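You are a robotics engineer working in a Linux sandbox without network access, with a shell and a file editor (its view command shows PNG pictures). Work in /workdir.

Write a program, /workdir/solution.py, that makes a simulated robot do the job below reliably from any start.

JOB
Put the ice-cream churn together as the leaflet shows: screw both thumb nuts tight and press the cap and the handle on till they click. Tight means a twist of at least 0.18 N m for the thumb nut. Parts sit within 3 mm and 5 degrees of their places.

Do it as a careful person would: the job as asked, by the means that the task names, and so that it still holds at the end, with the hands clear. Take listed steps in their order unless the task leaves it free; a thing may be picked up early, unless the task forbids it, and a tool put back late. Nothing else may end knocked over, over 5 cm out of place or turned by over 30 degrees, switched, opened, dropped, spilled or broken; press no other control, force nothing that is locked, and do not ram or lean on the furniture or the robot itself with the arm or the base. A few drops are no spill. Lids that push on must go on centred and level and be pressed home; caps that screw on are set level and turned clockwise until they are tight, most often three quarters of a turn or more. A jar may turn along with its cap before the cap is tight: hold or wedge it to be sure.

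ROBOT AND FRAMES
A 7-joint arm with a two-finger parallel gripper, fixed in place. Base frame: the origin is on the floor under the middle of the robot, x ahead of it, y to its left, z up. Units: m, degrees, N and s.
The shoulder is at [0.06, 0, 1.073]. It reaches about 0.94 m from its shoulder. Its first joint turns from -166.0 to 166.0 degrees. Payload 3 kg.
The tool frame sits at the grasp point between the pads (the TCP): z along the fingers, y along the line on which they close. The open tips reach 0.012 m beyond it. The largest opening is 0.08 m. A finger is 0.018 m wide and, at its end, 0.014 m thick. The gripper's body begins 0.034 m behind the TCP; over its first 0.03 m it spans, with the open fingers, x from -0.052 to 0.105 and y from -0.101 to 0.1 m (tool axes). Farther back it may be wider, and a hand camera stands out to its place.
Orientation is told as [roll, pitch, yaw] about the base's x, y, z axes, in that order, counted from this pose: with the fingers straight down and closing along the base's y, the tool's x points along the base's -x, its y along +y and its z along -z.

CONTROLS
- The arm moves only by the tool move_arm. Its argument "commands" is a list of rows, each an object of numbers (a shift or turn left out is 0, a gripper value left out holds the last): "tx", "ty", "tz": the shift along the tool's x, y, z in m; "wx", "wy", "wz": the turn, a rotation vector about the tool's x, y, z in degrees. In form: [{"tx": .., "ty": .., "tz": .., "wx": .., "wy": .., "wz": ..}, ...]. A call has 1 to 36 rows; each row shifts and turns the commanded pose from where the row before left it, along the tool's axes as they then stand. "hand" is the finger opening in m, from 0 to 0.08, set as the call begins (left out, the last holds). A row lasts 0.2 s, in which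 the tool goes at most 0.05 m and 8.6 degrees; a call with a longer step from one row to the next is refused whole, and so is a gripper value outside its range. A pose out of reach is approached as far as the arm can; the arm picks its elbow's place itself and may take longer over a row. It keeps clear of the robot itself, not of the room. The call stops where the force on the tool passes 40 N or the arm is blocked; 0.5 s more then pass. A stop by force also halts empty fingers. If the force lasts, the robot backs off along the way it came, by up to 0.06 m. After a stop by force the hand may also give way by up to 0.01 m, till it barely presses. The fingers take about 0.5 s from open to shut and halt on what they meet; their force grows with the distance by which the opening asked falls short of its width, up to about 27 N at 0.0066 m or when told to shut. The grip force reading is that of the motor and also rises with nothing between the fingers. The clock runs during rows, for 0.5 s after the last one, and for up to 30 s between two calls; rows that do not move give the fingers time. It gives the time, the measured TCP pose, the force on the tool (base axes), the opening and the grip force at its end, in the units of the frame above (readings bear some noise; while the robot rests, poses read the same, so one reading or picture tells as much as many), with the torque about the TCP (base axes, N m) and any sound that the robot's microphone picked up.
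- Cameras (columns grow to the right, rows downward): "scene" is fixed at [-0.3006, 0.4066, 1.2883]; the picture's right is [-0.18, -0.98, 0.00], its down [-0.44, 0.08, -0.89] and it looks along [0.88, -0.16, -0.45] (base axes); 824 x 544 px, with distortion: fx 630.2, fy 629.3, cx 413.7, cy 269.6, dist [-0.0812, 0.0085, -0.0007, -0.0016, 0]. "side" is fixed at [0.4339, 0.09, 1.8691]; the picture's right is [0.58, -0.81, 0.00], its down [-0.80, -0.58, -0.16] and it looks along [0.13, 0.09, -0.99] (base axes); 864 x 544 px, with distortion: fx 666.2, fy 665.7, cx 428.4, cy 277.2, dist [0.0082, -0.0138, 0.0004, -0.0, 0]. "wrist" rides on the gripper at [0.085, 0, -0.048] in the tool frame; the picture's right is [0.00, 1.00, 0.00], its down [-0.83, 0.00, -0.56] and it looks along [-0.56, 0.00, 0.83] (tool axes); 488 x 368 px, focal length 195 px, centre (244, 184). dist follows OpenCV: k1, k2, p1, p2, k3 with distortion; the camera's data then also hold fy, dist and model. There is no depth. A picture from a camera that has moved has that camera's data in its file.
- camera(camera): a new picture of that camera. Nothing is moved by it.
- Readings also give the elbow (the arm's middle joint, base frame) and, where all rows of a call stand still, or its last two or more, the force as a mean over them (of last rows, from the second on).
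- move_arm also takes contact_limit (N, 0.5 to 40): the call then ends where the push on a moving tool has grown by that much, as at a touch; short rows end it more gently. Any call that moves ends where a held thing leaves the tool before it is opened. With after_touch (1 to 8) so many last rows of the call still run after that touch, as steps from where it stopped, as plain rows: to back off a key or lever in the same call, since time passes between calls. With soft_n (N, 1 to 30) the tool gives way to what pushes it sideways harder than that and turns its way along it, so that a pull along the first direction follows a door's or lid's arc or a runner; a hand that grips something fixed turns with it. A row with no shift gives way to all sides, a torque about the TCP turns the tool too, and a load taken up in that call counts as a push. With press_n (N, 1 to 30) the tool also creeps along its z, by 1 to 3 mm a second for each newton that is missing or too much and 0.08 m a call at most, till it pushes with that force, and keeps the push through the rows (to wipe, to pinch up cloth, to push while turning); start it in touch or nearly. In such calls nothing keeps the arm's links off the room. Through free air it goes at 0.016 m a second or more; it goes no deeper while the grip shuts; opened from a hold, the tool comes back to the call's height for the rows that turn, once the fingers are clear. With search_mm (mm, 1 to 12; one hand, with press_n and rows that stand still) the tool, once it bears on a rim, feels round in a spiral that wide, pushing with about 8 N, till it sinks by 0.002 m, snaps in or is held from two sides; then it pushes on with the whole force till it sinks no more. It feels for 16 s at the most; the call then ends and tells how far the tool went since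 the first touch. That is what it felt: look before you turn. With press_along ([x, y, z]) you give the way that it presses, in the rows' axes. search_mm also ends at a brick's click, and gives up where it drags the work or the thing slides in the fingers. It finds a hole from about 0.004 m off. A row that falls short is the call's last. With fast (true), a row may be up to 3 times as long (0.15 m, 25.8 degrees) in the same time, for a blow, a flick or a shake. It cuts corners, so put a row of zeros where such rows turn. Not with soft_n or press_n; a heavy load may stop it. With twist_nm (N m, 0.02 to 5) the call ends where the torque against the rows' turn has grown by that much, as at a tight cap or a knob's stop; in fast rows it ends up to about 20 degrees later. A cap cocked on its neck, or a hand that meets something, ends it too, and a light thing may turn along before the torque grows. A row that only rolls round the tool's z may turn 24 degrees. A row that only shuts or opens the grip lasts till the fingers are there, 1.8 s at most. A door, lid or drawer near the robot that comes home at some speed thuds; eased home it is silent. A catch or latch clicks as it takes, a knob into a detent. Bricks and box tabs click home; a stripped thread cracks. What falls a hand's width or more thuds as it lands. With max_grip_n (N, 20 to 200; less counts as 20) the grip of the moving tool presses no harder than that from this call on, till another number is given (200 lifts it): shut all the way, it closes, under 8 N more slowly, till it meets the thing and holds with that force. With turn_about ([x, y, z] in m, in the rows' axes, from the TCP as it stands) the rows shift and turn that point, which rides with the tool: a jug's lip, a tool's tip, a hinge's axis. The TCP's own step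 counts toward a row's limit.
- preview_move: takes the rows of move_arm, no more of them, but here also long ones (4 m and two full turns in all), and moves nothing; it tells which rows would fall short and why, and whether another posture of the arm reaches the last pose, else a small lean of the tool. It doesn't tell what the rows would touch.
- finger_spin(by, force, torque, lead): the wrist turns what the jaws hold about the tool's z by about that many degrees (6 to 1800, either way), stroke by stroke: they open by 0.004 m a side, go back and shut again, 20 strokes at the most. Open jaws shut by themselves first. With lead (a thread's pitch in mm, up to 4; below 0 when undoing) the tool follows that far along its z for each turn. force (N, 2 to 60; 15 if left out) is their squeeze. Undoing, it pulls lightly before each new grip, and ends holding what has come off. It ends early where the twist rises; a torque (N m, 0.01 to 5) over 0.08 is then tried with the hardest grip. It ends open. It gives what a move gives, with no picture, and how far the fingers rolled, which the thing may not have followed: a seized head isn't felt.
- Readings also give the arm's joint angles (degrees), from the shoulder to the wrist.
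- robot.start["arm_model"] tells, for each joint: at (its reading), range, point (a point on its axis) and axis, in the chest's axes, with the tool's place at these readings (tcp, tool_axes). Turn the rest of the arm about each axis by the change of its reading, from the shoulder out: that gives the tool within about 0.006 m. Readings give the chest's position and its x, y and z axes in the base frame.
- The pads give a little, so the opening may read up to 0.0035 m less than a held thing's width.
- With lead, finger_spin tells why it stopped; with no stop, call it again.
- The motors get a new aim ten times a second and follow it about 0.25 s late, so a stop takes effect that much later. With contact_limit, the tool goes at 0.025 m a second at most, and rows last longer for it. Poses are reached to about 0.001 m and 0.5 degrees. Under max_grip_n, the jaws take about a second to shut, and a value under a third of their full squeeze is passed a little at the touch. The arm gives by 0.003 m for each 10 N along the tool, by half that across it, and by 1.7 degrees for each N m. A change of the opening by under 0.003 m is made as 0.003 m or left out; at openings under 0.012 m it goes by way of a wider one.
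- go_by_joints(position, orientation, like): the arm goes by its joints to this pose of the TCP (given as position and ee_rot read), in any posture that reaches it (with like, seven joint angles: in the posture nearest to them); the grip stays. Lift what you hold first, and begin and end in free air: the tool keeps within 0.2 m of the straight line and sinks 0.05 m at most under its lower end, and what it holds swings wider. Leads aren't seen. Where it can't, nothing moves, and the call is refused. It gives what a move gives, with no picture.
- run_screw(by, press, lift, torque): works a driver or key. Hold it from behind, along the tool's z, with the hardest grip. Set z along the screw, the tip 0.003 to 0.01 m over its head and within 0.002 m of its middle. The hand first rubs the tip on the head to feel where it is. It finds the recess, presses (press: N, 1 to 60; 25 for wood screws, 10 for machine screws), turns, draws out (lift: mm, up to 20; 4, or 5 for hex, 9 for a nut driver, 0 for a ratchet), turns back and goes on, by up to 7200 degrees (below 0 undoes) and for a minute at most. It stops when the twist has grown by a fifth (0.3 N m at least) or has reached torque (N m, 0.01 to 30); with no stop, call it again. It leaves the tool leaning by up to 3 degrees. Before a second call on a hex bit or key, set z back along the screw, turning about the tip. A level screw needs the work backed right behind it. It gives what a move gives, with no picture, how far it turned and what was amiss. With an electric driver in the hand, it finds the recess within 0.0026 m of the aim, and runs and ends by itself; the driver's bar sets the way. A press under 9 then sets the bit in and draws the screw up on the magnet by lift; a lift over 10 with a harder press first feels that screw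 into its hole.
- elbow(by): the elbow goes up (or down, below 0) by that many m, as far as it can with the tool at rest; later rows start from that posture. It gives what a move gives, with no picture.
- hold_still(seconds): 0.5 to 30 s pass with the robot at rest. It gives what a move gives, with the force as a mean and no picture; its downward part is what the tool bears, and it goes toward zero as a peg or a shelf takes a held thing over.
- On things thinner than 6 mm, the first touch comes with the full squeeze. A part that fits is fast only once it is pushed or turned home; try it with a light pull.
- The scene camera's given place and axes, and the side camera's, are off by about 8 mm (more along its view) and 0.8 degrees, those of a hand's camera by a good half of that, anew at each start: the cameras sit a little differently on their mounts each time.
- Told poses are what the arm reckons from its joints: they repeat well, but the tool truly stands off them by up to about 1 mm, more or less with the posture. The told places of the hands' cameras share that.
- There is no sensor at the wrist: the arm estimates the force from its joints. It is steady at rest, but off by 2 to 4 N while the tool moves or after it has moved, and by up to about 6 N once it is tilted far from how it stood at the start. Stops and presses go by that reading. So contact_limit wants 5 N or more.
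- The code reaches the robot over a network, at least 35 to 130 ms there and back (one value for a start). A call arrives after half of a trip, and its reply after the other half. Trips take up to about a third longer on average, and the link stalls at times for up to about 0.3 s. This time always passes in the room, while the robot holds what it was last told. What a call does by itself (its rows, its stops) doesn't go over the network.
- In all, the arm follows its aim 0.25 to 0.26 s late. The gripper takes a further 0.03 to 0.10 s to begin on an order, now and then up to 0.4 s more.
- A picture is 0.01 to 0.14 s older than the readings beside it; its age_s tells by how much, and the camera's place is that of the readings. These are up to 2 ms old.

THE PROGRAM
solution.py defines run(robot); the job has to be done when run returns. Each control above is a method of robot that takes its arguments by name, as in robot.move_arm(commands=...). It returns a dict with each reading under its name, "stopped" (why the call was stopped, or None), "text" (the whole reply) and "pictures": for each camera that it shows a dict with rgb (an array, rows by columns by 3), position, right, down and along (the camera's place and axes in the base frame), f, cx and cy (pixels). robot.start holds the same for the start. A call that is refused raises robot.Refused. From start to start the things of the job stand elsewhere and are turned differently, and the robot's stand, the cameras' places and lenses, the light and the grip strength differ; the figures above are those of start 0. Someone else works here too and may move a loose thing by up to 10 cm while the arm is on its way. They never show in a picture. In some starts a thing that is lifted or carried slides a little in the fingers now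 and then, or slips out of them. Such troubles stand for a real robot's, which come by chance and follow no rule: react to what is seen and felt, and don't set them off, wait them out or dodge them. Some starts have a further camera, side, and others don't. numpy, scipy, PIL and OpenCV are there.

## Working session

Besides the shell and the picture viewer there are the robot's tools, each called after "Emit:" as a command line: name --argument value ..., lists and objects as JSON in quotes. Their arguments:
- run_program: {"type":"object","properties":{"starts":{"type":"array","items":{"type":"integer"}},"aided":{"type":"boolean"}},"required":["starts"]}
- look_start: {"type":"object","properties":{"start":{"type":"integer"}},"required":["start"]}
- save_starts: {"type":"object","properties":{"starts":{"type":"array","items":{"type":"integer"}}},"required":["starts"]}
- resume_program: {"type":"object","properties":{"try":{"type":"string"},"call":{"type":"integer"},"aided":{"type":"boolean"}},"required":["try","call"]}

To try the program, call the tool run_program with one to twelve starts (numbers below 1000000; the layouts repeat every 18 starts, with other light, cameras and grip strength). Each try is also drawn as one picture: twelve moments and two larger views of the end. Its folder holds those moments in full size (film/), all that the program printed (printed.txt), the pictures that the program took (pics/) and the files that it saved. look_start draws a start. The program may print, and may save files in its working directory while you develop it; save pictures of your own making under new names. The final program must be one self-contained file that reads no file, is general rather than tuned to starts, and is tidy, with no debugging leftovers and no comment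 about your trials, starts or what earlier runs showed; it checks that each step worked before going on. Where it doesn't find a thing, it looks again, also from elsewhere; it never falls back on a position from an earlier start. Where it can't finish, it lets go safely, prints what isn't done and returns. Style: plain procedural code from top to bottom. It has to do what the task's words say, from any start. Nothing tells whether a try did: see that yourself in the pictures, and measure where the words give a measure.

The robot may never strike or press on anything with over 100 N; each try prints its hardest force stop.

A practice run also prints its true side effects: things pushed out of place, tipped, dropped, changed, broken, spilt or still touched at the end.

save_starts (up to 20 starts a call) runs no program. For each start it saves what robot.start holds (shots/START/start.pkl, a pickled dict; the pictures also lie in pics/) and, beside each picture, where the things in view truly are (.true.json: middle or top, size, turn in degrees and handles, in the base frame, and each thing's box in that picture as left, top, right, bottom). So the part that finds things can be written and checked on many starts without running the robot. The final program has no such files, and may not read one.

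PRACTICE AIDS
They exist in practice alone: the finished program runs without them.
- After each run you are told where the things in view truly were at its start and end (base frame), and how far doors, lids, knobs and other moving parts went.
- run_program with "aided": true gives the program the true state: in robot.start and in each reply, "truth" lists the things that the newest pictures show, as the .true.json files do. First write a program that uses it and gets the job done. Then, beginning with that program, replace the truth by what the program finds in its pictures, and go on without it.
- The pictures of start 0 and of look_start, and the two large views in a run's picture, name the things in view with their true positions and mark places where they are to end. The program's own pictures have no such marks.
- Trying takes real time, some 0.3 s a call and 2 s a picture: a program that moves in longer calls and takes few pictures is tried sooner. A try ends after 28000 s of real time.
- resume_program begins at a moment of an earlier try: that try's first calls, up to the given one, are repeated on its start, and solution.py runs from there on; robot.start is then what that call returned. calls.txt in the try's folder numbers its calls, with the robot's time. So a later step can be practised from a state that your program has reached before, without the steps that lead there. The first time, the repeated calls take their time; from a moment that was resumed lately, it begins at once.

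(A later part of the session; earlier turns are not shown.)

Emit:
run_program --starts '[18,19,25,26]' --aided true

```text
start 18: the program ran to its end; ended at 243 s after 139 calls; force stops 0; side effects: churn can is still touched; picture: runs/024_start18/film.png
truly, at the start (base frame, m): churn tub middle [0.593, 0.269, 0.829], turned -52.0 degrees; churn can middle [0.465, 0.113, 0.796], turned 50.0 degrees; churn dasher middle [0.359, 0.503, 0.843], turned -47.0 degrees; can lid middle [0.272, 0.351, 0.764], turned 12.0 degrees; churn bridge middle [0.82, 0.071, 0.756], turned 141.0 degrees; white bush middle [0.804, -0.008, 0.76], turned -49.0 degrees; red crank middle [0.749, -0.145, 0.758], turned 33.0 degrees; thumb nut middle [0.687, 0.058, 0.758], turned -90.0 degrees; thumb nut middle [0.673, 0.121, 0.758], turned -165.0 degrees; shaft cap middle [0.88, 0.11, 0.748], turned -40.0 degrees; crank handle middle [0.668, 0.005, 0.762], turned -34.0 degrees
truly, at the end (base frame, m): churn tub middle [0.593, 0.269, 0.829], turned -52.0 degrees; churn can middle [0.594, 0.269, 0.81], turned -180.0 degrees; churn dasher middle [0.359, 0.503, 0.843], turned -47.0 degrees; can lid middle [0.272, 0.351, 0.764], turned 12.0 degrees; churn bridge middle [0.82, 0.071, 0.756], turned 141.0 degrees; white bush middle [0.804, -0.008, 0.76], turned -49.0 degrees; red crank middle [0.749, -0.145, 0.758], turned 33.0 degrees; thumb nut middle [0.687, 0.058, 0.758], turned -90.0 degrees; thumb nut middle [0.673, 0.121, 0.758], turned -165.0 degrees; shaft cap middle [0.88, 0.11, 0.748], turned -40.0 degrees; crank handle middle [0.668, 0.005, 0.762], turned -34.0 degrees; leaflet middle [0.812, 0.478, 0.873], turned -43.0 degrees; crank board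 middle [0.735, 0.025, 0.75], turned -49.0 degrees; dasher board middle [0.335, 0.419, 0.752], turned -47.0 degrees

start 19: the program ran to its end; ended at 781 s after 365 calls; force stops 0; side effects: churn nut1 is still touched; picture: runs/024_start19/film.png
truly, at the start (base frame, m): churn tub middle [0.581, 0.334, 0.829], turned -51.0 degrees; churn can middle [0.457, 0.203, 0.796], turned -146.0 degrees; churn dasher middle [0.371, 0.582, 0.843], turned -46.0 degrees; can lid middle [0.361, 0.432, 0.764], turned 32.0 degrees; churn bridge middle [0.906, 0.114, 0.756], turned -21.0 degrees; white bush middle [0.813, 0.071, 0.76], turned -45.0 degrees; red crank middle [0.701, 0.018, 0.765], turned -136.0 degrees; thumb nut middle [0.678, 0.218, 0.752], turned 15.0 degrees; thumb nut middle [0.513, 0.129, 0.748], turned 148.0 degrees; shaft cap middle [0.589, 0.145, 0.748], turned 162.0 degrees; crank handle middle [0.838, -0.045, 0.752], turned -119.0 degrees
truly, at the end (base frame, m): churn tub middle [0.581, 0.332, 0.829], turned -50.0 degrees; churn can middle [0.582, 0.333, 0.81], turned -54.0 degrees; churn dasher middle [0.581, 0.333, 0.851], turned -50.0 degrees; can lid middle [0.582, 0.333, 0.872], turned -40.0 degrees; churn bridge middle [0.582, 0.332, 0.898], turned -50.0 degrees; white bush middle [0.813, 0.071, 0.76], turned -45.0 degrees; red crank middle [0.701, 0.018, 0.765], turned -136.0 degrees; thumb nut middle [0.678, 0.219, 0.791], turned 14.0 degrees; thumb nut middle [0.643, 0.257, 0.912], turned -103.0 degrees; shaft cap middle [0.589, 0.145, 0.748], turned 162.0 degrees; crank handle middle [0.838, -0.045, 0.752], turned -119.0 degrees; crank board middle [0.743, 0.099, 0.75], turned -45.0 degrees; leaflet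 middle [0.79, 0.573, 0.873], turned -42.0 degrees; dasher board middle [0.348, 0.498, 0.752], turned -46.0 degrees

start 25: the program ran to its end; ended at 1398 s after 682 calls; force stops 0; side effects: none; picture: runs/024_start25/film.png
truly, at the start (base frame, m): churn tub middle [0.562, 0.396, 0.829], turned -54.0 degrees; churn can middle [0.465, 0.214, 0.796], turned 94.0 degrees; churn dasher middle [0.345, 0.633, 0.843], turned -48.0 degrees; can lid middle [0.261, 0.423, 0.764], turned -113.0 degrees; churn bridge middle [0.846, 0.244, 0.753], turned 21.0 degrees; white bush middle [0.778, 0.106, 0.76], turned -45.0 degrees; red crank middle [0.585, 0.141, 0.765], turned 46.0 degrees; thumb nut middle [0.686, 0.266, 0.758], turned -165.0 degrees; thumb nut middle [0.766, 0.309, 0.748], turned -67.0 degrees; shaft cap middle [0.764, -0.002, 0.748], turned 79.0 degrees; crank handle middle [0.694, 0.029, 0.762], turned 27.0 degrees; dasher board middle [0.32, 0.55, 0.752], turned -48.0 degrees
truly, at the end (base frame, m): churn tub middle [0.563, 0.396, 0.829], turned -55.0 degrees; churn can middle [0.562, 0.396, 0.81], turned -5.0 degrees; churn dasher middle [0.562, 0.396, 0.851], turned -54.0 degrees; can lid middle [0.562, 0.396, 0.872], turned -129.0 degrees; churn bridge middle [0.562, 0.396, 0.898], turned 126.0 degrees; white bush middle [0.563, 0.395, 0.904], turned 103.0 degrees; red crank middle [0.58, 0.37, 0.929], turned -54.0 degrees; thumb nut middle [0.506, 0.475, 0.912], turned -27.0 degrees; thumb nut middle [0.62, 0.316, 0.912], turned 163.0 degrees; shaft cap middle [0.563, 0.394, 0.943], turned 53.0 degrees; crank handle middle [0.599, 0.344, 0.944], turned 143.0 degrees; crank board middle [0.707, 0.134, 0.75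], turned -45.0 degrees; leaflet middle [0.767, 0.607, 0.873], turned -31.0 degrees; dasher board middle [0.32, 0.55, 0.752], turned -48.0 degrees

start 26: the program ran to its end; ended at 496 s after 288 calls; force stops 0; side effects: churn lid is still touched; picture: runs/024_start26/film.png
truly, at the start (base frame, m): churn tub middle [0.545, 0.344, 0.829], turned -48.0 degrees; churn can middle [0.466, 0.573, 0.796], turned 132.0 degrees; churn dasher middle [0.313, 0.545, 0.843], turned -47.0 degrees; can lid middle [0.314, 0.262, 0.754], turned 141.0 degrees; churn bridge middle [0.821, 0.187, 0.753], turned 51.0 degrees; white bush middle [0.731, 0.074, 0.76], turned -44.0 degrees; red crank middle [0.765, 0.313, 0.755], turned -47.0 degrees; thumb nut middle [0.516, 0.155, 0.754], turned 43.0 degrees; thumb nut middle [0.629, -0.046, 0.758], turned 111.0 degrees; shaft cap middle [0.575, -0.038, 0.748], turned -119.0 degrees; crank handle middle [0.445, 0.126, 0.752], turned -32.0 degrees; dasher board middle [0.288, 0.462, 0.752], turned -47.0 degrees
truly, at the end (base frame, m): churn tub middle [0.545, 0.344, 0.829], turned -48.0 degrees; churn can middle [0.546, 0.343, 0.81], turned 42.0 degrees; churn dasher middle [0.546, 0.344, 0.851], turned -49.0 degrees; can lid middle [0.547, 0.343, 0.873], turned 165.0 degrees; churn bridge middle [0.821, 0.187, 0.753], turned 51.0 degrees; white bush middle [0.731, 0.074, 0.76], turned -44.0 degrees; red crank middle [0.765, 0.313, 0.755], turned -47.0 degrees; thumb nut middle [0.516, 0.155, 0.754], turned 43.0 degrees; thumb nut middle [0.629, -0.046, 0.758], turned 111.0 degrees; shaft cap middle [0.575, -0.038, 0.748], turned -119.0 degrees; crank handle middle [0.445, 0.126, 0.752],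 turned -32.0 degrees; leaflet middle [0.759, 0.561, 0.873], turned -41.0 degrees; crank board middle [0.66, 0.102, 0.75], turned -44.0 degrees; dasher board middle [0.288, 0.461, 0.752], turned -47.0 degrees
```

```bash
cd /workdir; grep -v survey runs/024_start25/log.txt | cut -c1-210
```

```text
[4 c5 p0] first look  0.34 [565.7 396.6 740. ] t0.0 h0 y-52.5
[63 c16 p15] calibrated tub 1328 0.60 [561.1 395.6 740.1] t0.0 h0 y-53.7 [ 3.4 -3.7  3.3] [561.1 395.6 740.1] t0.0 h0 y-53.7 | err [-0.9 -0.4 -0.3] true t0 y-54.0
[63 c20 p15] bench  [663.2 475.3 741.1] t0.0 h0 y-45.1
[111 c144 p18] measured can 0.61 [463.5 213.5 740.4] t0.1 h44 y8.6 | err [-1.4 -0.5  0.4] true t0 y94.0
[111 c144 p18]   off seat  can [ -97.5 -182.   -13.7] 0.11 62.37
[111 c144 p18] plan  can (np.float64(0.0), '[431.2 247.1 847.4] t179.9 h-136 y-135.9', '[598.7 423.2 861.1] t180.0 h0 y126.3', array([ -0., -47., 107.]), 0.019, 0.019)
[118 c144 p19]   before  0.69 [ 0.1 -0.1  0. ]
[124 c144 p19]   shut  [-0.4 -0.2  0.3] F[-0.8, -1.0, 1.6] w2.9  
[126 c144 p20]   in hand  0.64 [-0.1 -0.   0.2] -0.29 w2.9 believed | err [-0.5 -0.8  0.4] true t0 y93.0
[130 c144 p21]   in hand  0.64 [-0.2  0.   0.1] -0.14 w2.9 believed | err [ 0.1 -0.8  0.7] true t0 y94.0
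[137 c145 p22]   in hand  0.59 [-0.6  0.   0.2] -0.20 w2.9 believed | err [-0.8 -0.7  0.9] true t0 y-4.0
[137 c145 p22]   hover tub  0.33 [0.1 0.1 0. ] | err [-0.9 -0.4 -0.3] true t0 y-54.0
[162 c145 p22]   lowered  [0. 0. 0.] [0.3 0.4 0.3] F[-0.7, 0.0, 4.2] w2.9  
[163 c145 p23]   in hand  0.64 [-0.4  0.   0. ] 0.04 w2.9 believed | err [-0.9 -0.7  0.5] true t0 y-5.0
[182 c145 p26] tub tub 0.53 [561.4 395.7 740.1] t0.0 h0 y-53.6 | err [-0.6 -0.3 -0.3] true t0 y-54.0
[182 c146 p26] measured can 0.71 [561.1 396.  754.2] t0.1 h25 y-59.7 | err [-0.8 -1.   0.2] true t0 y-5.0
[182 c146 p26]   off seat  can [-0.1  0.3  0.2] 0.09 -6.13
saved can t= 181.7
[201 c148 p29] measured dasher 0.49 [344.2 632.  750.2] t0.1 h88 y-47.8 | err [-0.8 -0.8 -0.3] true t0 y-48.0
[201 c148 p29]   off seat  dasher [-217.1  236.2   -7.9] 0.13 5.70
[201 c148 p29] plan  dasher (np.float64(0.0), '[344.2 632.4 922.7] t179.9 h-92 y-47.8', '[561.3 396.  930.6] t180.0 h0 y-53.6', array([  0.,  -0., 173.]), 0.0238, 0.0238)
[209 c148 p30]   before  0.58 [-0.4 -0.3  0. ]
[215 c148 p30]   shut  [ 0.1  0.2 -0.3] F[0.5, -0.5, 0.7] w7.6  
[216 c148 p31]   in hand  0.56 [-0.7 -0.   0. ] -0.24 w7.6 believed | err [ 0.1 -1.2 -0.3] true t0 y-48.0
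[220 c148 p32]   in hand  0.50 [-4.5 -0.   4.2] 2.30 w7.6 believed | err [-0.3 -1.   0.3] true t0 y-48.0
[227 c148 p33]   in hand  0.47 [-0.8 -0.   0.1] 0.07 w7.6 believed | err [-0.8 -0.1  0.5] true t0 y-53.0
[227 c148 p33]   hover tub  0.53 [-0.4 -0.1  0. ] | err [-0.6 -0.3 -0.3] true t0 y-54.0
[255 c148 p33]   lowered  [0. 0. 0.] [-0.1  0.4  0.2] F[-0.2, 0.1, 2.4] w7.6 stopped in row 15: the force on the tool changed by as much as was ask 
[256 c149 p34]   in hand  0.43 [-0.9  0.   2.9] 3.51 w7.6 believed | err [ 0.2 -0.7 -0.2] true t0 y-53.0
[278 c149 p37] tub tub 0.57 [561.1 395.6 740.1] t0.0 h0 y-53.8 | err [-0.9 -0.4 -0.3] true t0 y-54.0
[278 c150 p37] measured dasher 0.48 [561.  396.1 758.2] t0.2 h134 y-53.5 | err [-1.3 -0.7 -0.3] true t0 y-53.0
[278 c150 p37]   off seat  dasher [-0.3  0.3  0.1] 0.21 0.28
saved dasher t= 277.5
[299 c153 p40] measured lid 0.43 [260.5 422.3 750.7] t0.1 h111 y-91.2 | err [-0.5 -0.7  1.2] true t0 y-113.0
[299 c153 p40]   off seat  lid [-300.6   26.3 -107.9] 0.06 -37.41
[299 c162 p40] plan  lid (np.float64(6.0), '[266.2 421.5 779.6] t140.0 h171 y171.1', '[566.4 393.6 887.5] t140.0 h156 y156.2', array([-14.,   0.,  26.]), 0.047799999999999995, 0.047799999999999995)
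[315 c162 p41]   before  0.76 [0.7 0.6 0. ]
[322 c162 p41]   shut  [ 0.8  0.  -0. ] F[2.5, -3.5, 1.0] w30.9  
[323 c162 p42]   in hand  0.63 [-0.1 -0.  -0.4] 0.28 w30.9 believed | err [-0.5 -0.6  0.2] true t0 y-113.0
[327 c162 p43]   in hand  0.52 [ 0.1  0.  -0.4] 0.38 w30.9 believed | err [-0.5 -0.1 -0. ] true t0 y-113.0
[333 c162 p44]   in hand  0.60 [-0.3 -0.   0.1] 0.14 w30.9 believed | err [-0.8  0.2  0.1] true t0 y-128.0
[333 c162 p44]   hover tub  0.34 [0.5 0.  0. ] | err [-0.9 -0.4 -0.3] true t0 y-54.0
[355 c162 p44]   lowered  [0. 0. 0.] [-0.  -0.2  0.1] F[1.7, -1.9, 1.2] w30.9 stopped in row 27: the force on the tool changed by as much as was ask 
[356 c162 p45]   in hand  0.62 [ 0.1 -0.  -0.2] -0.13 w30.9 believed | err [-0.9 -0.2  0.2] true t0 y-128.0
[375 c163 p48] tub tub 0.55 [561.4 395.5 740.1] t0.0 h0 y-53.7 | err [-0.6 -0.5 -0.3] true t0 y-54.0
[375 c164 p48] measured lid 0.64 [560.7 395.3 858.1] t0.1 h-39 y-16.7 | err [-1.3 -0.7  0.6] true t0 y-128.0
[375 c164 p48]   off seat  lid [-0.6 -0.6 -0.4] 0.12 36.96
saved lid t= 375.1
[394 c165 p51] measured bridge 0.56 [844.3 242.8 747.2] t4.1 h52 y21.3 | err [-1.4 -0.8  0.2] true t4 y21.0
[394 c165 p51]   off seat  bridge [ 283.2 -152.4 -144.8] 4.05 74.98
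[394 c166 p51] plan  bridge (np.float64(2.3), '[809.5 229.8 762.5] t175.9 h-128 y21.3', '[583.9 364.9 905. ] t180.0 h0 y126.3', array([38., -0., 13.]), 0.0536, 0.0536)
[402 c166 p52]   before  0.68 [0.  0.1 0. ]
[408 c166 p52]   shut  [-0.   0.1  0.8] F[-0.1, -0.3, 1.6] w37.7  
[410 c166 p53]   in hand  0.61 [-0.1  0.  -0.1] 0.11 w37.7 believed | err [-1.4  0.1  0.2] true t4 y21.0
[414 c166 p54]   in hand  0.57 [-0.5  0.   0.3] -0.01 w37.7 believed | err [-0.9 -0.3  0.4] true t4 y21.0
[424 c166 p55]   in hand  0.51 [ 1.3  0.  -1.2] 0.29 w37.7 believed | err [-0.  -0.7 -0.2] true t1 y126.0
[424 c166 p55]   hover tub  0.23 [-0.1  0.2  0. ] | err [-0.6 -0.5 -0.3] true t0 y-54.0
[439 c166 p55]   lowered  [0. 0. 0.] [-0.2 -0.3  0.1] F[0.1, -0.2, -1.1] w37.7 stopped in row 28: the force on the tool changed by as much as was ask 
[440 c166 p56]   in hand  0.68 [ 0.6  0.  -0.4] 0.03 w37.7 believed | err [-0.7 -0.7  0.3] true t0 y126.0
[459 c168 p59] tub tub 0.59 [561.1 395.6 740.1] t0.0 h0 y-53.7 | err [-0.9 -0.4 -0.3] true t0 y-54.0
[459 c168 p59] measured bridge 0.67 [560.5 395.5 892.1] t0.5 h36 y126.4 | err [-1.5 -0.4  0.1] true t0 y126.0
[459 c168 p59]   off seat  bridge [-0.5 -0.1  0.1] 0.54 0.11
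saved bridge t= 458.8
[476 c170 p62] measured nut 1 0.57 [764.8 308.2 740.5] t1.3 h85 y-116.6 | err [-1.2 -0.7  0.5] true t0 y-67.0
[476 c170 p62]   off seat  nut 1 [ 145.8   -8.2 -163.5] 1.32 -62.85
[476 c171 p62] plan  nut 1 (np.float64(1.0), '[764.9 308.2 754.2] t176.3 h105 y99.9', '[619.2 316.4 924.7] t175.0 h126 y126.3', array([-1.,  0., 14.]), 0.0436, 0.0436)
[486 c171 p63]   before  0.68 [-0.   0.2  0. ]
nut 1: the hand was stopped: stopped in row 16: the force on the tool changed by as much as was asked; the commanded pose now lies on the row's line, as far along as the tool got
[491 c171 p63] TROUBLE  F[-0.6, 0.0, 0.8] w43.8 stopped in row 16: the force on the tool changed by as much as was ask 
[508 c173 p66] measured nut 1 0.56 [764.7 308.2 740.6] t1.1 h54 y32.9 | err [-1.2 -0.6  0.6] true t0 y-67.0
[508 c173 p66]   off seat  nut 1 [ 145.8   -8.2 -163.4] 1.13 86.62
[508 c173 p66] plan  nut 1 (np.float64(0.5), '[766.6 310.9 754.3] t178.9 h-126 y-126.2', '[620.8 314.2 924.8] t180.0 h0 y126.3', array([ 3.,  0., 14.]), 0.0436, 0.0436)
[517 c174 p67]   before  0.77 [0.3 0.2 0. ]
[524 c174 p67]   shut  [ 0.   0.5 -0.3] F[-1.0, -0.5, 0.6] w27.2  
[525 c174 p68]   in hand  0.65 [ 0.2 -0.  -0.3] -0.19 w27.2 believed | err [-0.5 -0.3  0.7] true t0 y-67.0
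[529 c174 p69]   in hand  0.71 [ 0.5  0.  -0.3] -0.28 w27.2 believed | err [-0.7  0.   0.7] true t0 y-67.0
[536 c174 p70]   in hand  0.71 [-1.   0.   0.3] -1.11 w27.2 believed | err [-1.5  0.3  0.2] true t1 y-175.0
[536 c174 p70]   hover tub  0.71 [ 0.4 -0.2  0. ] | err [-0.9 -0.4 -0.3] true t0 y-54.0
[542 c174 p70]   lowered  [0. 0. 0.] [0.1 0.4 1. ] F[-0.6, 0.3, 0.6] w27.2 stopped in row 23: the force on the tool changed by as much as was ask 
[543 c174 p71]   in hand  0.56 [-0.3 -0.  -0.2] 0.49 w27.2 believed | err [-0.9 -0.   1.1] true t0 y-174.0
[563 c175 p74] tub tub 0.64 [561.3 395.4 740.1] t0.0 h0 y-54.1 | err [-0.7 -0.6 -0.3] true t0 y-54.0
[563 c175 p74] measured nut 1 0.70 [619.1 316.1 911.7] t0.4 h-179 y-86.9 | err [-0.9 -0.9  0.7] true t0 y-174.0
[563 c175 p74]   off seat  nut 1 [0.2 0.1 7.6] 0.39 -32.84
[623 c175 p74]   spun  720.00 [ 0.8 -0.2 20.1] F[0.8, -0.8, 1.8] w41.9  ['fingers rolled: 720.0', 'strokes: 6']
[676 c175 p74]   spun  720.00 [ 0.3 -0.6 19.2] F[-0.4, -0.4, 0.7] w41.4  ['fingers rolled: 720.0', 'strokes: 6']
[729 c175 p74]   spun  720.00 [ 0.4 -0.9 17.2] F[-0.3, -0.6, 1.1] w41.4  ['fingers rolled: 720.0', 'strokes: 6']
[742 c175 p74]   spun  11.00 [ 0.3 -0.9 17.1] F[0.2, 0.2, 0.9] w41.4 the twist at the wrist rose to the torque asked for ['fingers rolled: 11.0', 'strokes: 2', 'stopped: the twist at the wrist rose to the torqu
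[759 c176 p77] tub tub 0.59 [561.3 394.4 740.1] t0.0 h0 y-54.1 | err [-0.7 -0.6 -0.3] true t0 y-54.0
[759 c176 p77] measured nut 1 0.69 [619.  315.  904.1] t0.6 h72 y-43.1 | err [-1.  -0.9  0.1] true t0 y163.0
[759 c176 p77]   off seat  nut 1 [ 0.2 -0.   0.1] 0.59 10.99
saved nut 1 t= 759.4
[776 c178 p80] measured nut 2 0.54 [685.1 265.4 750.1] t0.4 h29 y-11.9 | err [-0.9 -0.6  0.1] true t0 y-165.0
[776 c178 p80]   off seat  nut 2 [ 181.3 -208.3 -154. ] 0.44 42.18
[776 c179 p80] plan  nut 2 (np.float64(1.0), '[686.2 265.5 766.7] t169.6 h-179 y-0.6', '[502.8 474.2 927.7] t170.0 h-24 y155.9', array([ 2.,  0., 17.]), 0.0436, 0.0436)
[788 c179 p81]   before  0.73 [-0.1 -0.1  0. ]
[794 c179 p81]   shut  [ 0.7  0.3 -0.1] F[-0.5, -0.4, 0.6] w26.5  
[795 c179 p82]   in hand  0.56 [ 0.4  0.  -0.7] 0.56 w26.5 believed | err [-1.   0.3  0.1] true t1 y-165.0
[799 c179 p83]   in hand  0.63 [-0.1  0.  -0.3] 0.77 w26.5 believed | err [-0.7  0.4 -0. ] true t1 y-165.0
[810 c179 p84]   in hand  0.64 [ 1.  -0.  -1.1] 1.34 w26.5 believed | err [-0.4 -0.5  0.5] true t1 y-9.0
[810 c179 p84]   hover tub  0.59 [ 0.1 -0.7  0. ] | err [-0.7 -0.6 -0.3] true t0 y-54.0
[816 c180 p84]   lowered  [0. 0. 0.] [ 0.  -0.1  0.3] F[0.1, 0.0, 1.8] w26.5 stopped in row 24: the force on the tool changed by as much as was ask 
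[817 c180 p85]   in hand  0.67 [ 0.8  0.  -1.1] 0.77 w26.5 believed | err [-0.2 -0.4  0.4] true t0 y-8.0
[834 c180 p88] tub tub 0.60 [561.1 394.1 740.1] t0.0 h0 y-54.0 | err [-0.9 -0.9 -0.3] true t0 y-54.0
[834 c180 p88] measured nut 2 0.74 [503.4 473.7 911.6] t0.6 h44 y-24.1 | err [-0.5 -0.3  0.6] true t0 y-8.0
[834 c180 p88]   off seat  nut 2 [0.  0.3 7.6] 0.55 29.96
[896 c181 p88]   spun  720.00 [ 0.8  0.5 20.1] F[0.4, -0.4, 1.9] w42.0  ['fingers rolled: 720.0', 'strokes: 6']
[948 c181 p88]   spun  720.00 [ 1.2  1.8 18.7] F[-0.1, -1.2, 1.0] w42.6  ['fingers rolled: 720.0', 'strokes: 6']
[1002 c181 p88]   spun  720.00 [ 1.6  2.  16.9] F[-0.4, 0.0, 2.1] w41.4  ['fingers rolled: 720.0', 'strokes: 6']
[1015 c181 p88]   spun  2.00 [ 1.7  2.  16.8] F[0.0, -0.4, 0.9] w41.4 the twist at the wrist rose to the torque asked for ['fingers rolled: 2.0', 'strokes: 2', 'stopped: the twist at the wrist rose to the torqu
[1032 c182 p91] tub tub 0.56 [561.9 394.7 740.1] t0.0 h0 y-54.6 | err [-1.1 -1.3 -0.3] true t0 y-55.0
[1032 c182 p91] measured nut 2 0.68 [505.  474.6 904.3] t1.2 h56 y-59.3 | err [-0.9 -0.3  0.3] true t0 y-28.0
[1032 c182 p91]   off seat  nut 2 [-0.   0.1  0.3] 1.21 -4.66
saved nut 2 t= 1031.9
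[1052 c183 p94] measured bush 0.56 [777.1 105.6 750.6] t0.2 h158 y47.4 | err [-0.9 -0.4  1.1] true t0 y-45.0
[1052 c183 p94]   off seat  bush [ 215.6 -289.1 -143. ] 0.16 102.02
[1052 c185 p94] plan  bush (np.float64(1.4), '[777.  105.6 775.6] t179.8 h-22 y-22.2', '[561.4 394.7 918.7] t180.0 h0 y125.4', array([-0.,  0., 25.]), 0.044, 0.044)
[1062 c185 p95]   before  0.80 [-0.4 -0.1  0. ]
[1068 c185 p95]   shut  [-0.6  0.  -0.5] F[-0.5, 0.0, 1.3] w26.7  
[1069 c185 p96]   in hand  0.47 [-1.2  0.   0.6] -0.69 w26.7 believed | err [-0.9  0.5  0.1] true t0 y-45.0
[1073 c185 p97]   in hand  0.35 [-0.7  0.   0.2] 0.08 w26.7 believed | err [-0.4  0.7  0. ] true t0 y-45.0
[1083 c185 p98]   in hand  0.61 [-0.2  0.   0. ] 0.10 w26.7 believed | err [-0.4  0.1  0.1] true t0 y103.0
[1083 c185 p98]   hover tub  0.63 [-0.3  0.2  0. ] | err [-1.1 -1.3 -0.3] true t0 y-55.0
[1097 c185 p98]   lowered  [0. 0. 0.] [-0.1  0.6  0.8] F[-0.8, -0.4, 1.4] w26.7 stopped in row 27: the force on the tool changed by as much as was ask 
[1098 c185 p99]   in hand  0.50 [-0.7 -0.   0.1] -0.73 w26.7 believed | err [-0.5  0.2  0.9] true t0 y103.0
[1115 c186 p102] tub tub 0.54 [561.8 394.7 740.1] t0.0 h0 y-54.6 | err [-1.2 -1.3 -0.3] true t0 y-55.0
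[1115 c187 p102] measured bush 0.70 [561.1 394.8 894.4] t0.4 h-31 y-52.5 | err [-0.9 -1.2  0.9] true t0 y103.0
[1115 c187 p102]   off seat  bush [-0.2  0.1  0.7] 0.42 2.17
saved bush t= 1114.7
[1136 c189 p105] measured crank 0.45 [563.3 119.8 750.5] t0.3 h-19 y45.8 | err [-1.1 -0.2  0.2] true t0 y46.0
[1136 c189 p105]   off seat  crank [   5.6 -229.9 -164.9] 0.29 100.41
[1136 c189 p105] plan  crank (np.float64(0.2), '[563.4 119.7 764.5] t179.7 h161 y-134.2', '[561.2 394.7 929.4] t180.0 h0 y125.4', array([-0.,  0., 14.]), 0.0396, 0.0396)
[1146 c189 p106]   before  0.67 [0.1 0.2 0. ]
[1152 c189 p106]   shut  [-0.1  0.1 -0.3] F[-0.4, -0.6, 1.5] w23.7  
[1153 c189 p107]   in hand  0.54 [-2.5 -0.   0.6] -0.82 w23.7 believed | err [-1.1 -0.3  0.3] true t0 y46.0
[1158 c189 p108]   in hand  0.54 [-2.  -0.   0.5] 0.07 w23.7 believed | err [-1.3 -1.2 -0. ] true t0 y46.0
[1166 c190 p109]   in hand  0.65 [-2.7  0.   0.9] 0.34 w23.7 believed | err [-1.5 -0.   0.1] true t0 y-54.0
[1166 c190 p109]   hover tub  0.62 [0.1 0.2 0. ] | err [-1.2 -1.3 -0.3] true t0 y-55.0
[1175 c190 p109]   lowered  [0. 0. 0.] [ 0.3 -0.4 -0.1] F[-1.4, -1.4, 4.5] w23.7  
[1176 c190 p110]   in hand  0.60 [-1.1 -0.  -0.3] -0.80 w23.7 believed | err [-1.5  0.2  0.2] true t0 y-55.0
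[1198 c191 p113] tub tub 0.61 [561.7 394.9 740.1] t0.0 h0 y-54.5 | err [-1.3 -1.1 -0.3] true t0 y-55.0
[1198 c192 p113] measured crank 0.68 [561.4 393.6 916.3] t3.4 h-55 y-54.3 | err [-1.  -1.   0.3] true t3 y-54.0
[1198 c192 p113]   off seat  crank [ 0.9 -2.  -0.8] 3.43 0.20
saved crank t= 1197.8
[1219 c193 p116] measured cap 0.46 [763.5  -2.4 740.7] t0.6 h-14 y-14.8 | err [-0.4 -0.4  1.2] true t0 y79.0
[1219 c193 p116]   off seat  cap [ 202.5 -397.4 -193.3] 0.56 39.77
[1219 c193 p116] plan  cap (np.float64(0.6), '[766.3  -3.9 754.7] t179.4 h166 y151.2', '[562.8 392.5 948.1] t180.0 h0 y125.5', array([ 3.,  0., 14.]), 0.0352, 0.0352)
[1228 c193 p117]   before  0.61 [ 0.  -0.2  0. ]
[1235 c193 p117]   shut  [-0.   0.6 -0.6] F[-0.7, -0.3, 0.9] w18.3  
[1236 c193 p118]   in hand  0.50 [-0.1  0.  -0.1] 0.43 w18.3 believed | err [-0.1 -0.   0.2] true t0 y78.0
[1240 c193 p119]   in hand  0.60 [ 0.1 -0.  -0. ] 0.45 w18.3 believed | err [-0.2  0.4  0.5] true t0 y78.0
[1246 c193 p120]   in hand  0.55 [ 0.5 -0.  -0.6] 1.45 w18.3 believed | err [-1.1 -0.   0.6] true t0 y52.0
[1246 c193 p120]   hover tub  0.63 [-0.1  0.1  0. ] | err [-1.3 -1.1 -0.3] true t0 y-55.0
[1251 c193 p120]   lowered  [0. 0. 0.] [0.4 0.8 1.9] F[-0.3, -1.3, 1.5] w18.3 stopped in row 24: the force on the tool changed by as much as was ask 
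[1252 c193 p121]   in hand  0.52 [ 0.3  0.  -0.3] 0.42 w18.3 believed | err [-0.5 -0.3  0.6] true t1 y53.0
[1268 c194 p124] tub tub 0.61 [561.6 394.8 740.1] t0.0 h0 y-54.6 | err [-1.4 -1.2 -0.3] true t0 y-55.0
[1268 c194 p124] measured cap 0.62 [560.6 395.3 936.3] t1.5 h13 y-129.3 | err [-1.2 -0.7  0.8] true t0 y53.0
[1268 c194 p124]   off seat  cap [-0.2  0.4  2.3] 1.50 -74.69
[1277 c195 p124]   pressed  10 [ 0.9  0.3 -3.2] F[0.1, -0.7, 9.6] w0.0  
[1280 c195 p124]   pressed  15 [ 1.5  0.9 -4.1] F[-0.2, -0.5, 14.8] w0.0  ['heard: snap']
[1298 c195 p127] tub tub 0.59 [561.7 395.1 740.1] t0.0 h0 y-54.6 | err [-1.3 -0.9 -0.3] true t0 y-55.0
[1298 c196 p127] measured cap 0.61 [561.1 394.9 935. ] t0.6 h161 y-73.6 | err [-1.  -0.1  0.5] true t0 y53.0
[1298 c196 p127]   off seat  cap [-0.1 -0.2  0.9] 0.64 -19.03
saved cap t= 1297.6
[1313 c197 p130] measured handle 0.52 [689.4  50.  761.3] t86.4 h-80 y6.8 | err [-0.7 -0.5  0.7] true t86 y27.0
[1313 c197 p130]   off seat  handle [  95.3 -314.2 -181.5] 83.33 61.18
[1313 c197 p130] plan  handle (np.float64(4.4), '[695.7  15.2 767.7] t128.6 h100 y100.2', '[594.6 343.7 958.2] t147.9 h-22 y154.5', array([17.,  0., 32.]), 0.042, 0.042)
[1322 c197 p131]   before  0.64 [ 0.8 -0.6  0. ]
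[1328 c198 p131]   shut  [-0.1 -0.2  0.1] F[0.7, -1.0, 3.7] w24.4  
[1329 c198 p132]   in hand  0.63 [-0.1  0.  -0.3] -0.32 w24.4 believed | err [-0.8 -0.5  0.6] true t87 y26.0
[1334 c198 p133]   in hand  0.63 [-0.3 -0.  -0.2] -0.25 w24.4 believed | err [-0.  -0.7  1.3] true t87 y24.0
[1339 c198 p134]   in hand  0.56 [-0.2  0.   0.1] 0.39 w24.4 believed | err [-1.5 -0.4  1. ] true t4 y144.0
[1339 c198 p134]   hover tub  0.66 [ 0.5 -0.5  0. ] | err [-1.3 -0.9 -0.3] true t0 y-55.0
[1347 c198 p134]   lowered  [0. 0. 0.] [0.7 0.7 0.3] F[-2.4, 0.8, 6.8] w24.4  
[1348 c198 p135]   in hand  0.56 [ 0.2 -0.   0.1] 0.51 w24.4 believed | err [-1.4 -0.6  0.5] true t4 y144.0
[1367 c199 p138] tub tub 0.62 [561.7 395.  740.1] t0.0 h0 y-54.4 | err [-1.3 -1.  -0.3] true t0 y-55.0
[1367 c199 p138] measured handle 0.57 [597.7 344.2 924.2] t3.7 h-52 y-68.4 | err [-1.4 -0.9  1.1] true t4 y144.0
[1367 c199 p138]   off seat  handle [0.5 0.4 1.9] 0.28 -14.16
[1376 c199 p138]   pressed  10 [ 0.3  0.3 -4.7] F[-0.7, -0.6, 9.6] w0.0  
[1379 c199 p138]   pressed  15 [ 1.3 -0.2 -6.2] F[-0.8, -1.7, 14.4] w0.0  ['heard: snap']
[1398 c200 p141] tub tub 0.62 [561.8 395.1 740.1] t0.0 h0 y-54.6 | err [-1.2 -0.9 -0.3] true t0 y-55.0
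[1398 c200 p141] measured handle 0.59 [597.9 344.8 923.1] t3.6 h-61 y-143.8 | err [-0.4 -0.4  1. ] true t4 y143.0
[1398 c200 p141]   off seat  handle [0.6 0.9 0.8] 0.40 -89.32
saved handle t= 1397.5
saved end t= 1397.5
```

```bash
cd /workdir; for s in 18 19 26; do echo == $s; tail -n 9 runs/024_start$s/log.txt | cut -c1-250; done
```

```text
== 18
[228 c152 p25]   lowered  [-1.1  1.1  0. ] [-1.   1.6  3.5] F[0.9, -1.3, -2.2] w2.7 stopped in row 8: the force on the tool changed by as much as was aske 
[232 c152 p25]   lowered  [-1.6  0.   0. ] [-1.   0.1  2.9] F[0.8, 0.0, -2.4] w2.7 stopped in row 9: the force on the tool changed by as much as was aske 
[235 c152 p25]   lowered  [-1.1 -1.1  0. ] [-1.  -0.8  3.6] F[1.2, 0.8, -2.0] w2.7 stopped in row 7: the force on the tool changed by as much as was aske 
[238 c152 p25]   lowered  [-0.  -1.6  0. ] [ 0.4 -1.3  5.8] F[-1.0, 1.2, -3.3] w2.7 stopped in row 6: the force on the tool changed by as much as was aske 
[243 c152 p25]   lowered  [ 1.1 -1.1  0. ] [ 1.3 -0.9  2.9] F[-0.5, -0.2, -1.2] w2.7 stopped in row 11: the force on the tool changed by as much as was ask 
can: the part did not go home
[243 c152 p25] TROUBLE  F[-0.5, -0.2, -1.2] w2.7 stopped in row 11: the force on the tool changed by as much as was ask 
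Stopped: stuck. Not done: can, dasher, lid, bridge, nut 1, nut 2, bush, crank, cap, handle.
saved end t= 242.9
== 19
[752 c182 p76] plan  nut 2 None
[769 c191 p77]   before  0.51 [ 0.9 -0.4  0. ]
[775 c191 p77]   shut  [ 0.5  0.  -0.4] F[-1.6, 0.1, 1.6] w26.7  
[777 c191 p78]   in hand  0.29 [-5.8  0.   1.9] -8.27 w26.7 believed | err [0.3 0.1 0.2] true t46 y15.0
[781 c191 p79]   in hand  0.41 [-1.3 -0.   1.4] 3.47 w26.7 believed | err [ 0.1 -0.   0.8] true t46 y14.0
nut 2: no free way was found
[781 c192 p79] TROUBLE  F[-1.1, 1.8, -0.7] w26.7  
Stopped: stuck. Not done: nut 2, bush, crank, cap, handle.
saved end t= 780.9
== 26
[482 c185 p59]   lowered  [-1.1  1.1  0. ] [-0.4  1.3  3. ] F[2.0, 2.3, 3.0] w30.7 stopped in row 7: the force on the tool changed by as much as was aske 
[485 c185 p59]   lowered  [-1.6  0.   0. ] [-1.9  0.7  3.1] F[1.0, 1.8, 2.4] w30.7 stopped in row 7: the force on the tool changed by as much as was aske 
[489 c185 p59]   lowered  [-1.1 -1.1  0. ] [-1.4 -0.8  2.8] F[1.1, 1.7, 1.6] w30.7 stopped in row 7: the force on the tool changed by as much as was aske 
[492 c185 p59]   lowered  [-0.  -1.6  0. ] [-0.4 -1.6  3. ] F[0.4, 2.8, 2.2] w30.7 stopped in row 6: the force on the tool changed by as much as was aske 
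[496 c185 p59]   lowered  [ 1.1 -1.1  0. ] [ 0.6 -1.2  3.1] F[-0.3, 2.4, 2.6] w30.7 stopped in row 6: the force on the tool changed by as much as was aske 
lid: the part did not go home
[496 c185 p59] TROUBLE  F[-0.3, 2.4, 2.6] w30.7 stopped in row 6: the force on the tool changed by as much as was aske 
Stopped: stuck. Not done: lid, bridge, nut 1, nut 2, bush, crank, cap, handle.
saved end t= 495.6
```

View /workdir/runs/024_start25/film.png

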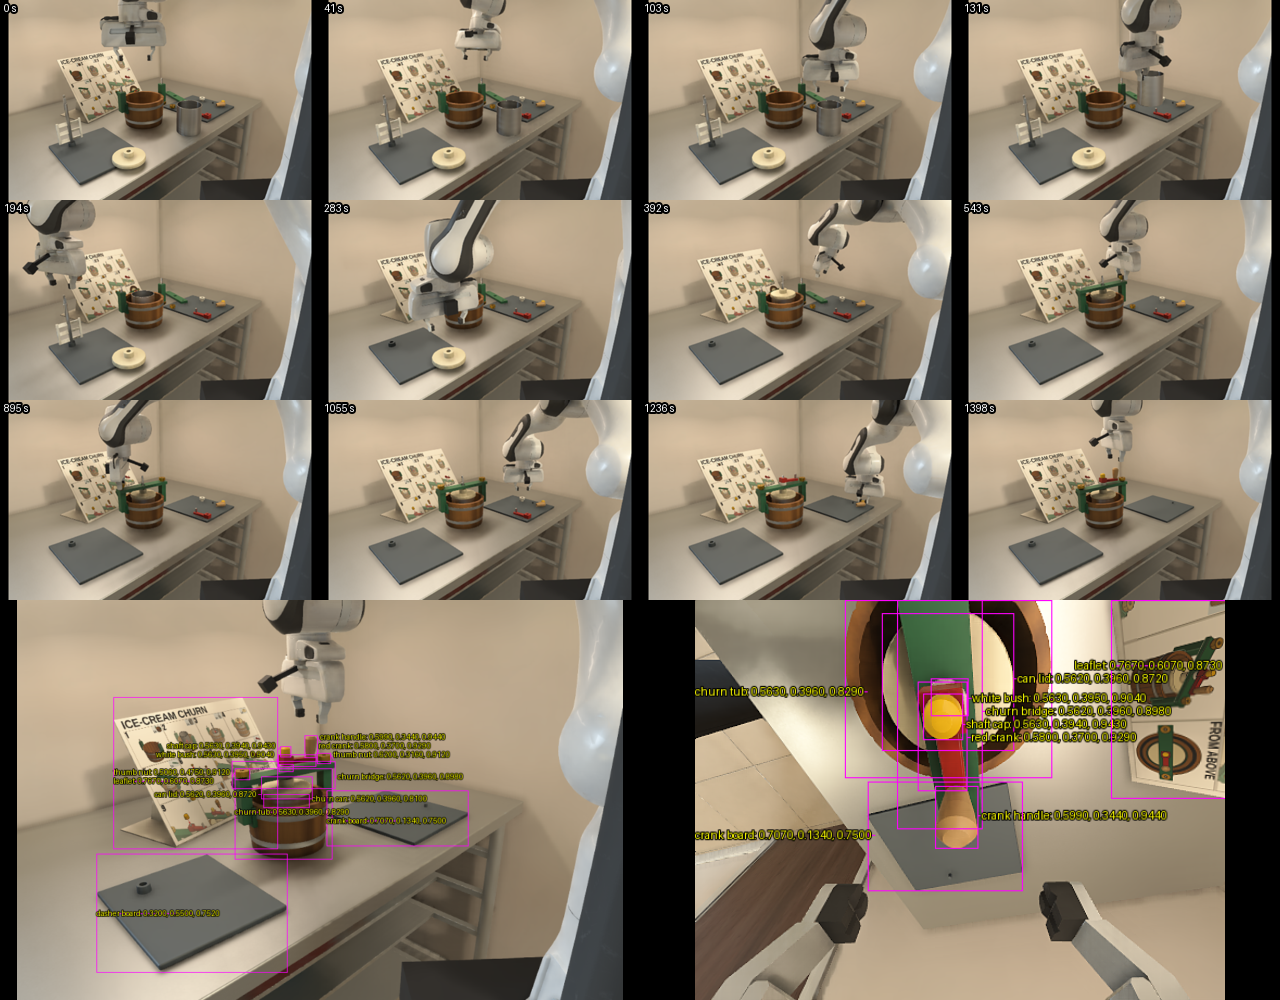

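```bash
cd /workdir; grep -v survey runs/024_start18/log.txt | sed -n 4,16p | cut -c1-200; echo; grep -v survey runs/024_start26/log.txt | grep -v "lowered  \[.[1-9.]\|off seat" | sed -n 4,38p | cut -c1-200; echo; grep -v survey runs/024_start19/log.txt | grep -E "lowered|in hand|TROUBLE|spun|nut 2" | cut -c1-200
```

```text
      truth: can moved [0.465, 0.113, 0.796] -> [0.556, 0.122, 0.796]
[114 c142 p18] measured can 0.09 [474.5 119.4 892.7] t173.6 h-161 y68.8 | err [-87.3  -4.6  41. ] true t0 y50.0
[114 c148 p18] searched can 0.59 [555.6 122.4 740.8] t0.2 h-31 y71.4 | err [-0.2  0.3  0.8] true t0 y50.0
[140 c151 p21] measured can 0.60 [555.7 121.9 740.8] t0.1 h-3 y-85.2 | err [-0.2 -0.1  0.8] true t0 y50.0
[140 c151 p21]   off seat  can [ -37.3 -147.6  -14. ] 0.07 -33.16
[140 c151 p21] plan  can (np.float64(0.0), '[553.   75.3 847.8] t179.9 h177 y-3.5', '[629.9 298.2 861.8] t180.0 h0 y127.9', array([ -0., -47., 107.]), 0.019, 0.019)
[146 c151 p22]   before  0.57 [ 0.  -0.2  0. ]
[153 c151 p22]   shut  [ 0.4 -0.4 -0.5] F[0.5, 1.3, 1.2] w2.9  
[154 c151 p23]   in hand  0.53 [-0.2  0.   0.8] -0.01 w2.9 believed | err [-0.1  1.4  0.9] true t0 y49.0
[158 c151 p24]   in hand  0.58 [ 0.3 -0.   0.7] 0.10 w2.9 believed | err [-0.8  1.2  0.6] true t0 y49.0
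[170 c152 p25]   in hand  0.32 [-0.6  0.   2. ] 0.61 w2.7 believed | err [-0.3 -0.7  4. ] true t1 y-179.0
[170 c152 p25]   hover tub  0.32 [-0.1 -0.2  0. ] | err [0.1 0.5 0.4] true t0 y-52.0
[195 c152 p25]   lowered  [0. 0. 0.] [-0.2  0.1  2.7] F[0.2, -0.4, -1.9] w2.7 stopped in row 4: the force on the tool changed by as much as was aske 

[73 c26 p16] bench  [628.5 441.  740.7] t0.0 h0 y-45.0
[118 c146 p19] measured can 0.51 [466.2 573.3 739.8] t0.1 h-42 y-127.5 | err [ 0.3  0.2 -0.2] true t0 y132.0
[118 c146 p19] plan  can (np.float64(0.0), '[497.5 608.  846.8] t179.9 h138 y138.3', '[580.  375.7 860.7] t180.0 h0 y132.4', array([ -0., -47., 107.]), 0.019, 0.019)
[124 c146 p20]   before  0.41 [-0.2 -0.3  0. ]
[130 c146 p20]   shut  [ 0.2  0.1 -0.5] F[-0.1, -0.2, 1.7] w2.9  
[131 c147 p21]   in hand  0.52 [-0.9  0.  -0.1] -0.30 w2.9 believed | err [-0.5  0.3 -0.3] true t0 y132.0
[136 c147 p22]   in hand  0.07 [ 1.7 -0.  -0.4] 0.92 w0.0 believed | err [30.4 42.  32.5] true t9 y133.0
can: the arm was stopped on its way
[136 c147 p22] TROUBLE  F[1.1, 1.3, 0.8] w0.0 the held thing left the tool; the commanded pose is now the measured o ['stopped: the held thing left the tool; the commanded pose is now the measured one
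[174 c162 p30] find again can 0.38 [428.6 524.5 745.8] t9.4 h43 y45.6 | err [-0.6 -0.3 -2. ] true t9 y133.0
[208 c164 p33] measured can 0.45 [428.8 524.7 747.3] t9.3 h42 y45.3 | err [-0.4 -0.2 -0.4] true t9 y133.0
[208 c165 p33] plan  can (np.float64(0.1), '[410.7 571.1 852.9] t170.7 h-138 y-138.4', '[580.  375.7 860.7] t180.0 h0 y132.4', array([ -0., -47., 107.]), 0.019, 0.019)
[218 c165 p34]   before  0.50 [ 0.5 -0.4  0. ]
[224 c165 p34]   shut  [-0.3 -0.2 -0.5] F[0.2, 1.0, 1.5] w2.9  
[225 c165 p35]   in hand  0.50 [-0.3  0.  -0.1] -0.05 w2.9 believed | err [-0.1 -0.4 -0.4] true t9 y133.0
[229 c165 p36]   in hand  0.53 [-0.5  0.   0. ] 0.05 w2.9 believed | err [ 0.4 -0.3 -0.2] true t9 y133.0
[237 c165 p37]   in hand  0.42 [-0.5  0.   0.3] 0.01 w2.9 believed | err [-0.4 -0.6  0.5] true t0 y43.0
[237 c165 p37]   hover tub  0.30 [-0.1 -0.   0. ] | err [ 0.5  0.2 -0.7] true t0 y-48.0
[264 c165 p38]   in hand  0.44 [-0.3  0.   0.1] 0.07 w2.9 believed | err [0.1 0.  0.1] true t0 y44.0
[282 c166 p41] tub tub 0.42 [545.5 344.3 739.7] t0.0 h0 y-47.4 | err [ 0.5  0.3 -0.7] true t0 y-48.0
[282 c166 p41] measured can 0.50 [546.6 344.6 754. ] t0.1 h15 y7.1 | err [0.7 0.6 0. ] true t0 y44.0
saved can t= 282.1
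[300 c169 p44] measured dasher 0.35 [312.9 544.8 750.1] t0.3 h76 y-47.8 | err [ 0.   0.2 -0.4] true t0 y-47.0
[300 c169 p44] plan  dasher (np.float64(0.0), '[313.1 545.6 922.6] t179.7 h-104 y-137.8', '[546.7 344.7 930.2] t180.0 h0 y-137.4', array([ -0.,  -0., 173.]), 0.0238, 0.0238)
[306 c169 p45]   before  0.42 [-0.  -0.1  0. ]
[313 c169 p45]   shut  [-0.3  0.   0.3] F[0.2, 1.6, 1.4] w7.7  
[314 c169 p46]   in hand  0.39 [-0.3  0.   0.7] 0.09 w7.7 believed | err [ 0.1  0.4 -0.4] true t0 y-47.0
[318 c169 p47]   in hand  0.40 [-0.6  0.   0.7] 0.16 w7.7 believed | err [0.6 0.  0.1] true t0 y-48.0
[325 c170 p48]   in hand  0.41 [-0.7 -0.   0.6] 0.62 w7.7 believed | err [0.6 0.2 0.2] true t0 y-47.0
[325 c170 p48]   hover tub  0.45 [0.1 0.  0. ] | err [ 0.5  0.3 -0.7] true t0 y-48.0
[354 c170 p49]   in hand  0.35 [-0.6  0.  -0.1] -0.85 w7.7 believed | err [ 0.5 -0.2 -0.4] true t0 y-47.0
[373 c171 p52] tub tub 0.47 [545.4 344.1 739.7] t0.0 h0 y-47.5 | err [ 0.4  0.1 -0.7] true t0 y-48.0
[373 c171 p52] measured dasher 0.31 [546.2 344.5 757.8] t0.2 h13 y-46.9 | err [-0.5 -0.4 -0.7] true t0 y-47.0
saved dasher t= 372.6
[389 c174 p55] measured lid 0.35 [314.5 261.7 740.3] t0.7 h34 y-42.4 | err [ 0.7 -0.2  0.8] true t0 y141.0

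[126 c147 p20]   in hand  0.68 [-0.5 -0.   0.2] 0.09 w3.1 believed | err [ 0.4  0.7 -0. ] true t0 y-147.0
[130 c147 p21]   in hand  0.64 [-0.3 -0.   0.8] 0.15 w3.1 believed | err [-0.1  1.7  0.8] true t0 y-146.0
[137 c147 p22]   in hand  0.59 [-0.3  0.   1.1] 0.26 w3.1 believed | err [-1.4  0.5  0.2] true t0 y-54.0
[162 c147 p22]   lowered  [0. 0. 0.] [-0.3  0.6  0.3] F[-1.1, 0.6, -4.2] w3.1 stopped in row 5: the force on the tool changed by as much as was aske 
[163 c147 p23]   in hand  0.59 [-0.1  0.   1.1] 0.26 w3.1 believed | err [-1.6  0.7  0.5] true t0 y-55.0
[220 c151 p31]   in hand  0.49 [ 0.   0.  -0.4] -0.52 w7.8 believed | err [-0.   0.9 -0.3] true t0 y-46.0
[224 c151 p32]   in hand  0.49 [ 0.3  0.  -0.1] -0.63 w7.8 believed | err [-0.4  0.7  0.5] true t0 y-46.0
[231 c151 p33]   in hand  0.52 [-0.1  0.  -0.2] -0.64 w7.8 believed | err [-0.2  0.7 -0.3] true t0 y-51.0
[259 c151 p33]   lowered  [0. 0. 0.] [0.3 0.8 0.3] F[-2.7, 1.0, -2.0] w7.8 stopped in row 16: the force on the tool changed by as much as was ask 
[260 c151 p34]   in hand  0.49 [-0.5  0.   0.2] -0.31 w7.8 believed | err [ 0.3  1.5 -0.4] true t0 y-51.0
[328 c165 p42]   in hand  0.50 [-0.2  0.  -0.2] -0.60 w31.5 believed | err [ 0.   0.3 -0.1] true t0 y32.0
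[333 c165 p43]   in hand  0.47 [-0.5  0.   0.6] -0.47 w31.5 believed | err [-0.3  0.7  1. ] true t1 y31.0
[339 c165 p44]   in hand  0.59 [-0.5 -0.   0.1] -0.33 w31.5 believed | err [-0.   0.1  0.1] true t1 y-41.0
[361 c165 p44]   lowered  [0. 0. 0.] [0.9 0.2 0.4] F[-1.5, 0.4, 0.9] w31.3 stopped in row 27: the force on the tool changed by as much as was ask 
[362 c165 p45]   in hand  0.74 [-0.3  0.   0.6] -0.01 w31.3 believed | err [0.3 1.  0.1] true t0 y-41.0
[426 c171 p53]   in hand  0.38 [-0.1 -0.  -0.8] 0.63 w37.9 believed | err [ 0.3  1.4 -0.4] true t0 y-21.0
[430 c171 p54]   in hand  0.38 [-0.2  0.   0.7] -1.17 w37.7 believed | err [0.8 0.8 1.4] true t2 y-21.0
[436 c172 p55]   in hand  0.38 [-0.1  0.  -0.1] -0.89 w37.7 believed | err [0.1 0.9 1.5] true t2 y-51.0
[450 c172 p55]   lowered  [0. 0. 0.] [-0.  -0.1  0.4] F[0.1, 1.1, -2.2] w37.7 stopped in row 29: the force on the tool changed by as much as was ask 
[451 c172 p56]   in hand  0.30 [ 0.1 -0.  -0.3] -0.07 w37.7 believed | err [-0.4 -0.   0.6] true t0 y-51.0
[501 c176 p64]   in hand  0.66 [ 1.4  0.  -0.7] 2.75 w27.5 believed | err [0.5 1.  0. ] true t0 y148.0
[505 c176 p65]   in hand  0.66 [ 0.1 -0.  -0. ] 1.44 w27.5 believed | err [0.1 0.1 0. ] true t1 y148.0
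[516 c177 p66]   in hand  0.62 [-0.7 -0.   0.2] 1.15 w27.5 believed | err [-0.8  1.2 -0.3] true t2 y-81.0
[521 c177 p66]   lowered  [0. 0. 0.] [-0.   0.1  0.8] F[-2.3, 1.0, -1.5] w27.5 stopped in row 21: the force on the tool changed by as much as was ask 
[522 c177 p67]   in hand  0.63 [-2.  -0.   0.6] -1.05 w27.5 believed | err [-0.2  1.4  0.5] true t0 y-81.0
[590 c178 p70]   spun  720.00 [-0.2 -1.  20.1] F[0.1, 0.6, -0.6] w42.3  ['fingers rolled: 720.0', 'strokes: 5']
[642 c178 p70]   spun  720.00 [-0.2 -1.5 17.4] F[0.3, 0.7, -1.3] w42.3  ['fingers rolled: 720.0', 'strokes: 5']
[694 c178 p70]   spun  720.00 [-0.3 -1.1 14.6] F[-0.7, 1.1, -1.7] w42.3  ['fingers rolled: 720.0', 'strokes: 5']
[716 c178 p70]   spun  41.00 [-0.4 -1.4 14.7] F[-1.1, 1.3, -0.6] w42.8 the twist at the wrist rose to the torque asked for ['fingers rolled: 41.0', 'strokes: 2', 'stopped: the twist at the wrist rose 
[752 c181 p76] measured nut 2 0.50 [682.6 214.1 746.9] t47.9 h137 y157.2 | err [0.3 0.2 0.2] true t46 y15.0
[752 c181 p76]   off seat  nut 2 [ 160.  -190.5 -159.5] 47.88 -152.56
[752 c182 p76] plan  nut 2 None
[777 c191 p78]   in hand  0.29 [-5.8  0.   1.9] -8.27 w26.7 believed | err [0.3 0.1 0.2] true t46 y15.0
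[781 c191 p79]   in hand  0.41 [-1.3 -0.   1.4] 3.47 w26.7 believed | err [ 0.1 -0.   0.8] true t46 y14.0
nut 2: no free way was found
[781 c192 p79] TROUBLE  F[-1.1, 1.8, -0.7] w26.7  
Stopped: stuck. Not done: nut 2, bush, crank, cap, handle.
```

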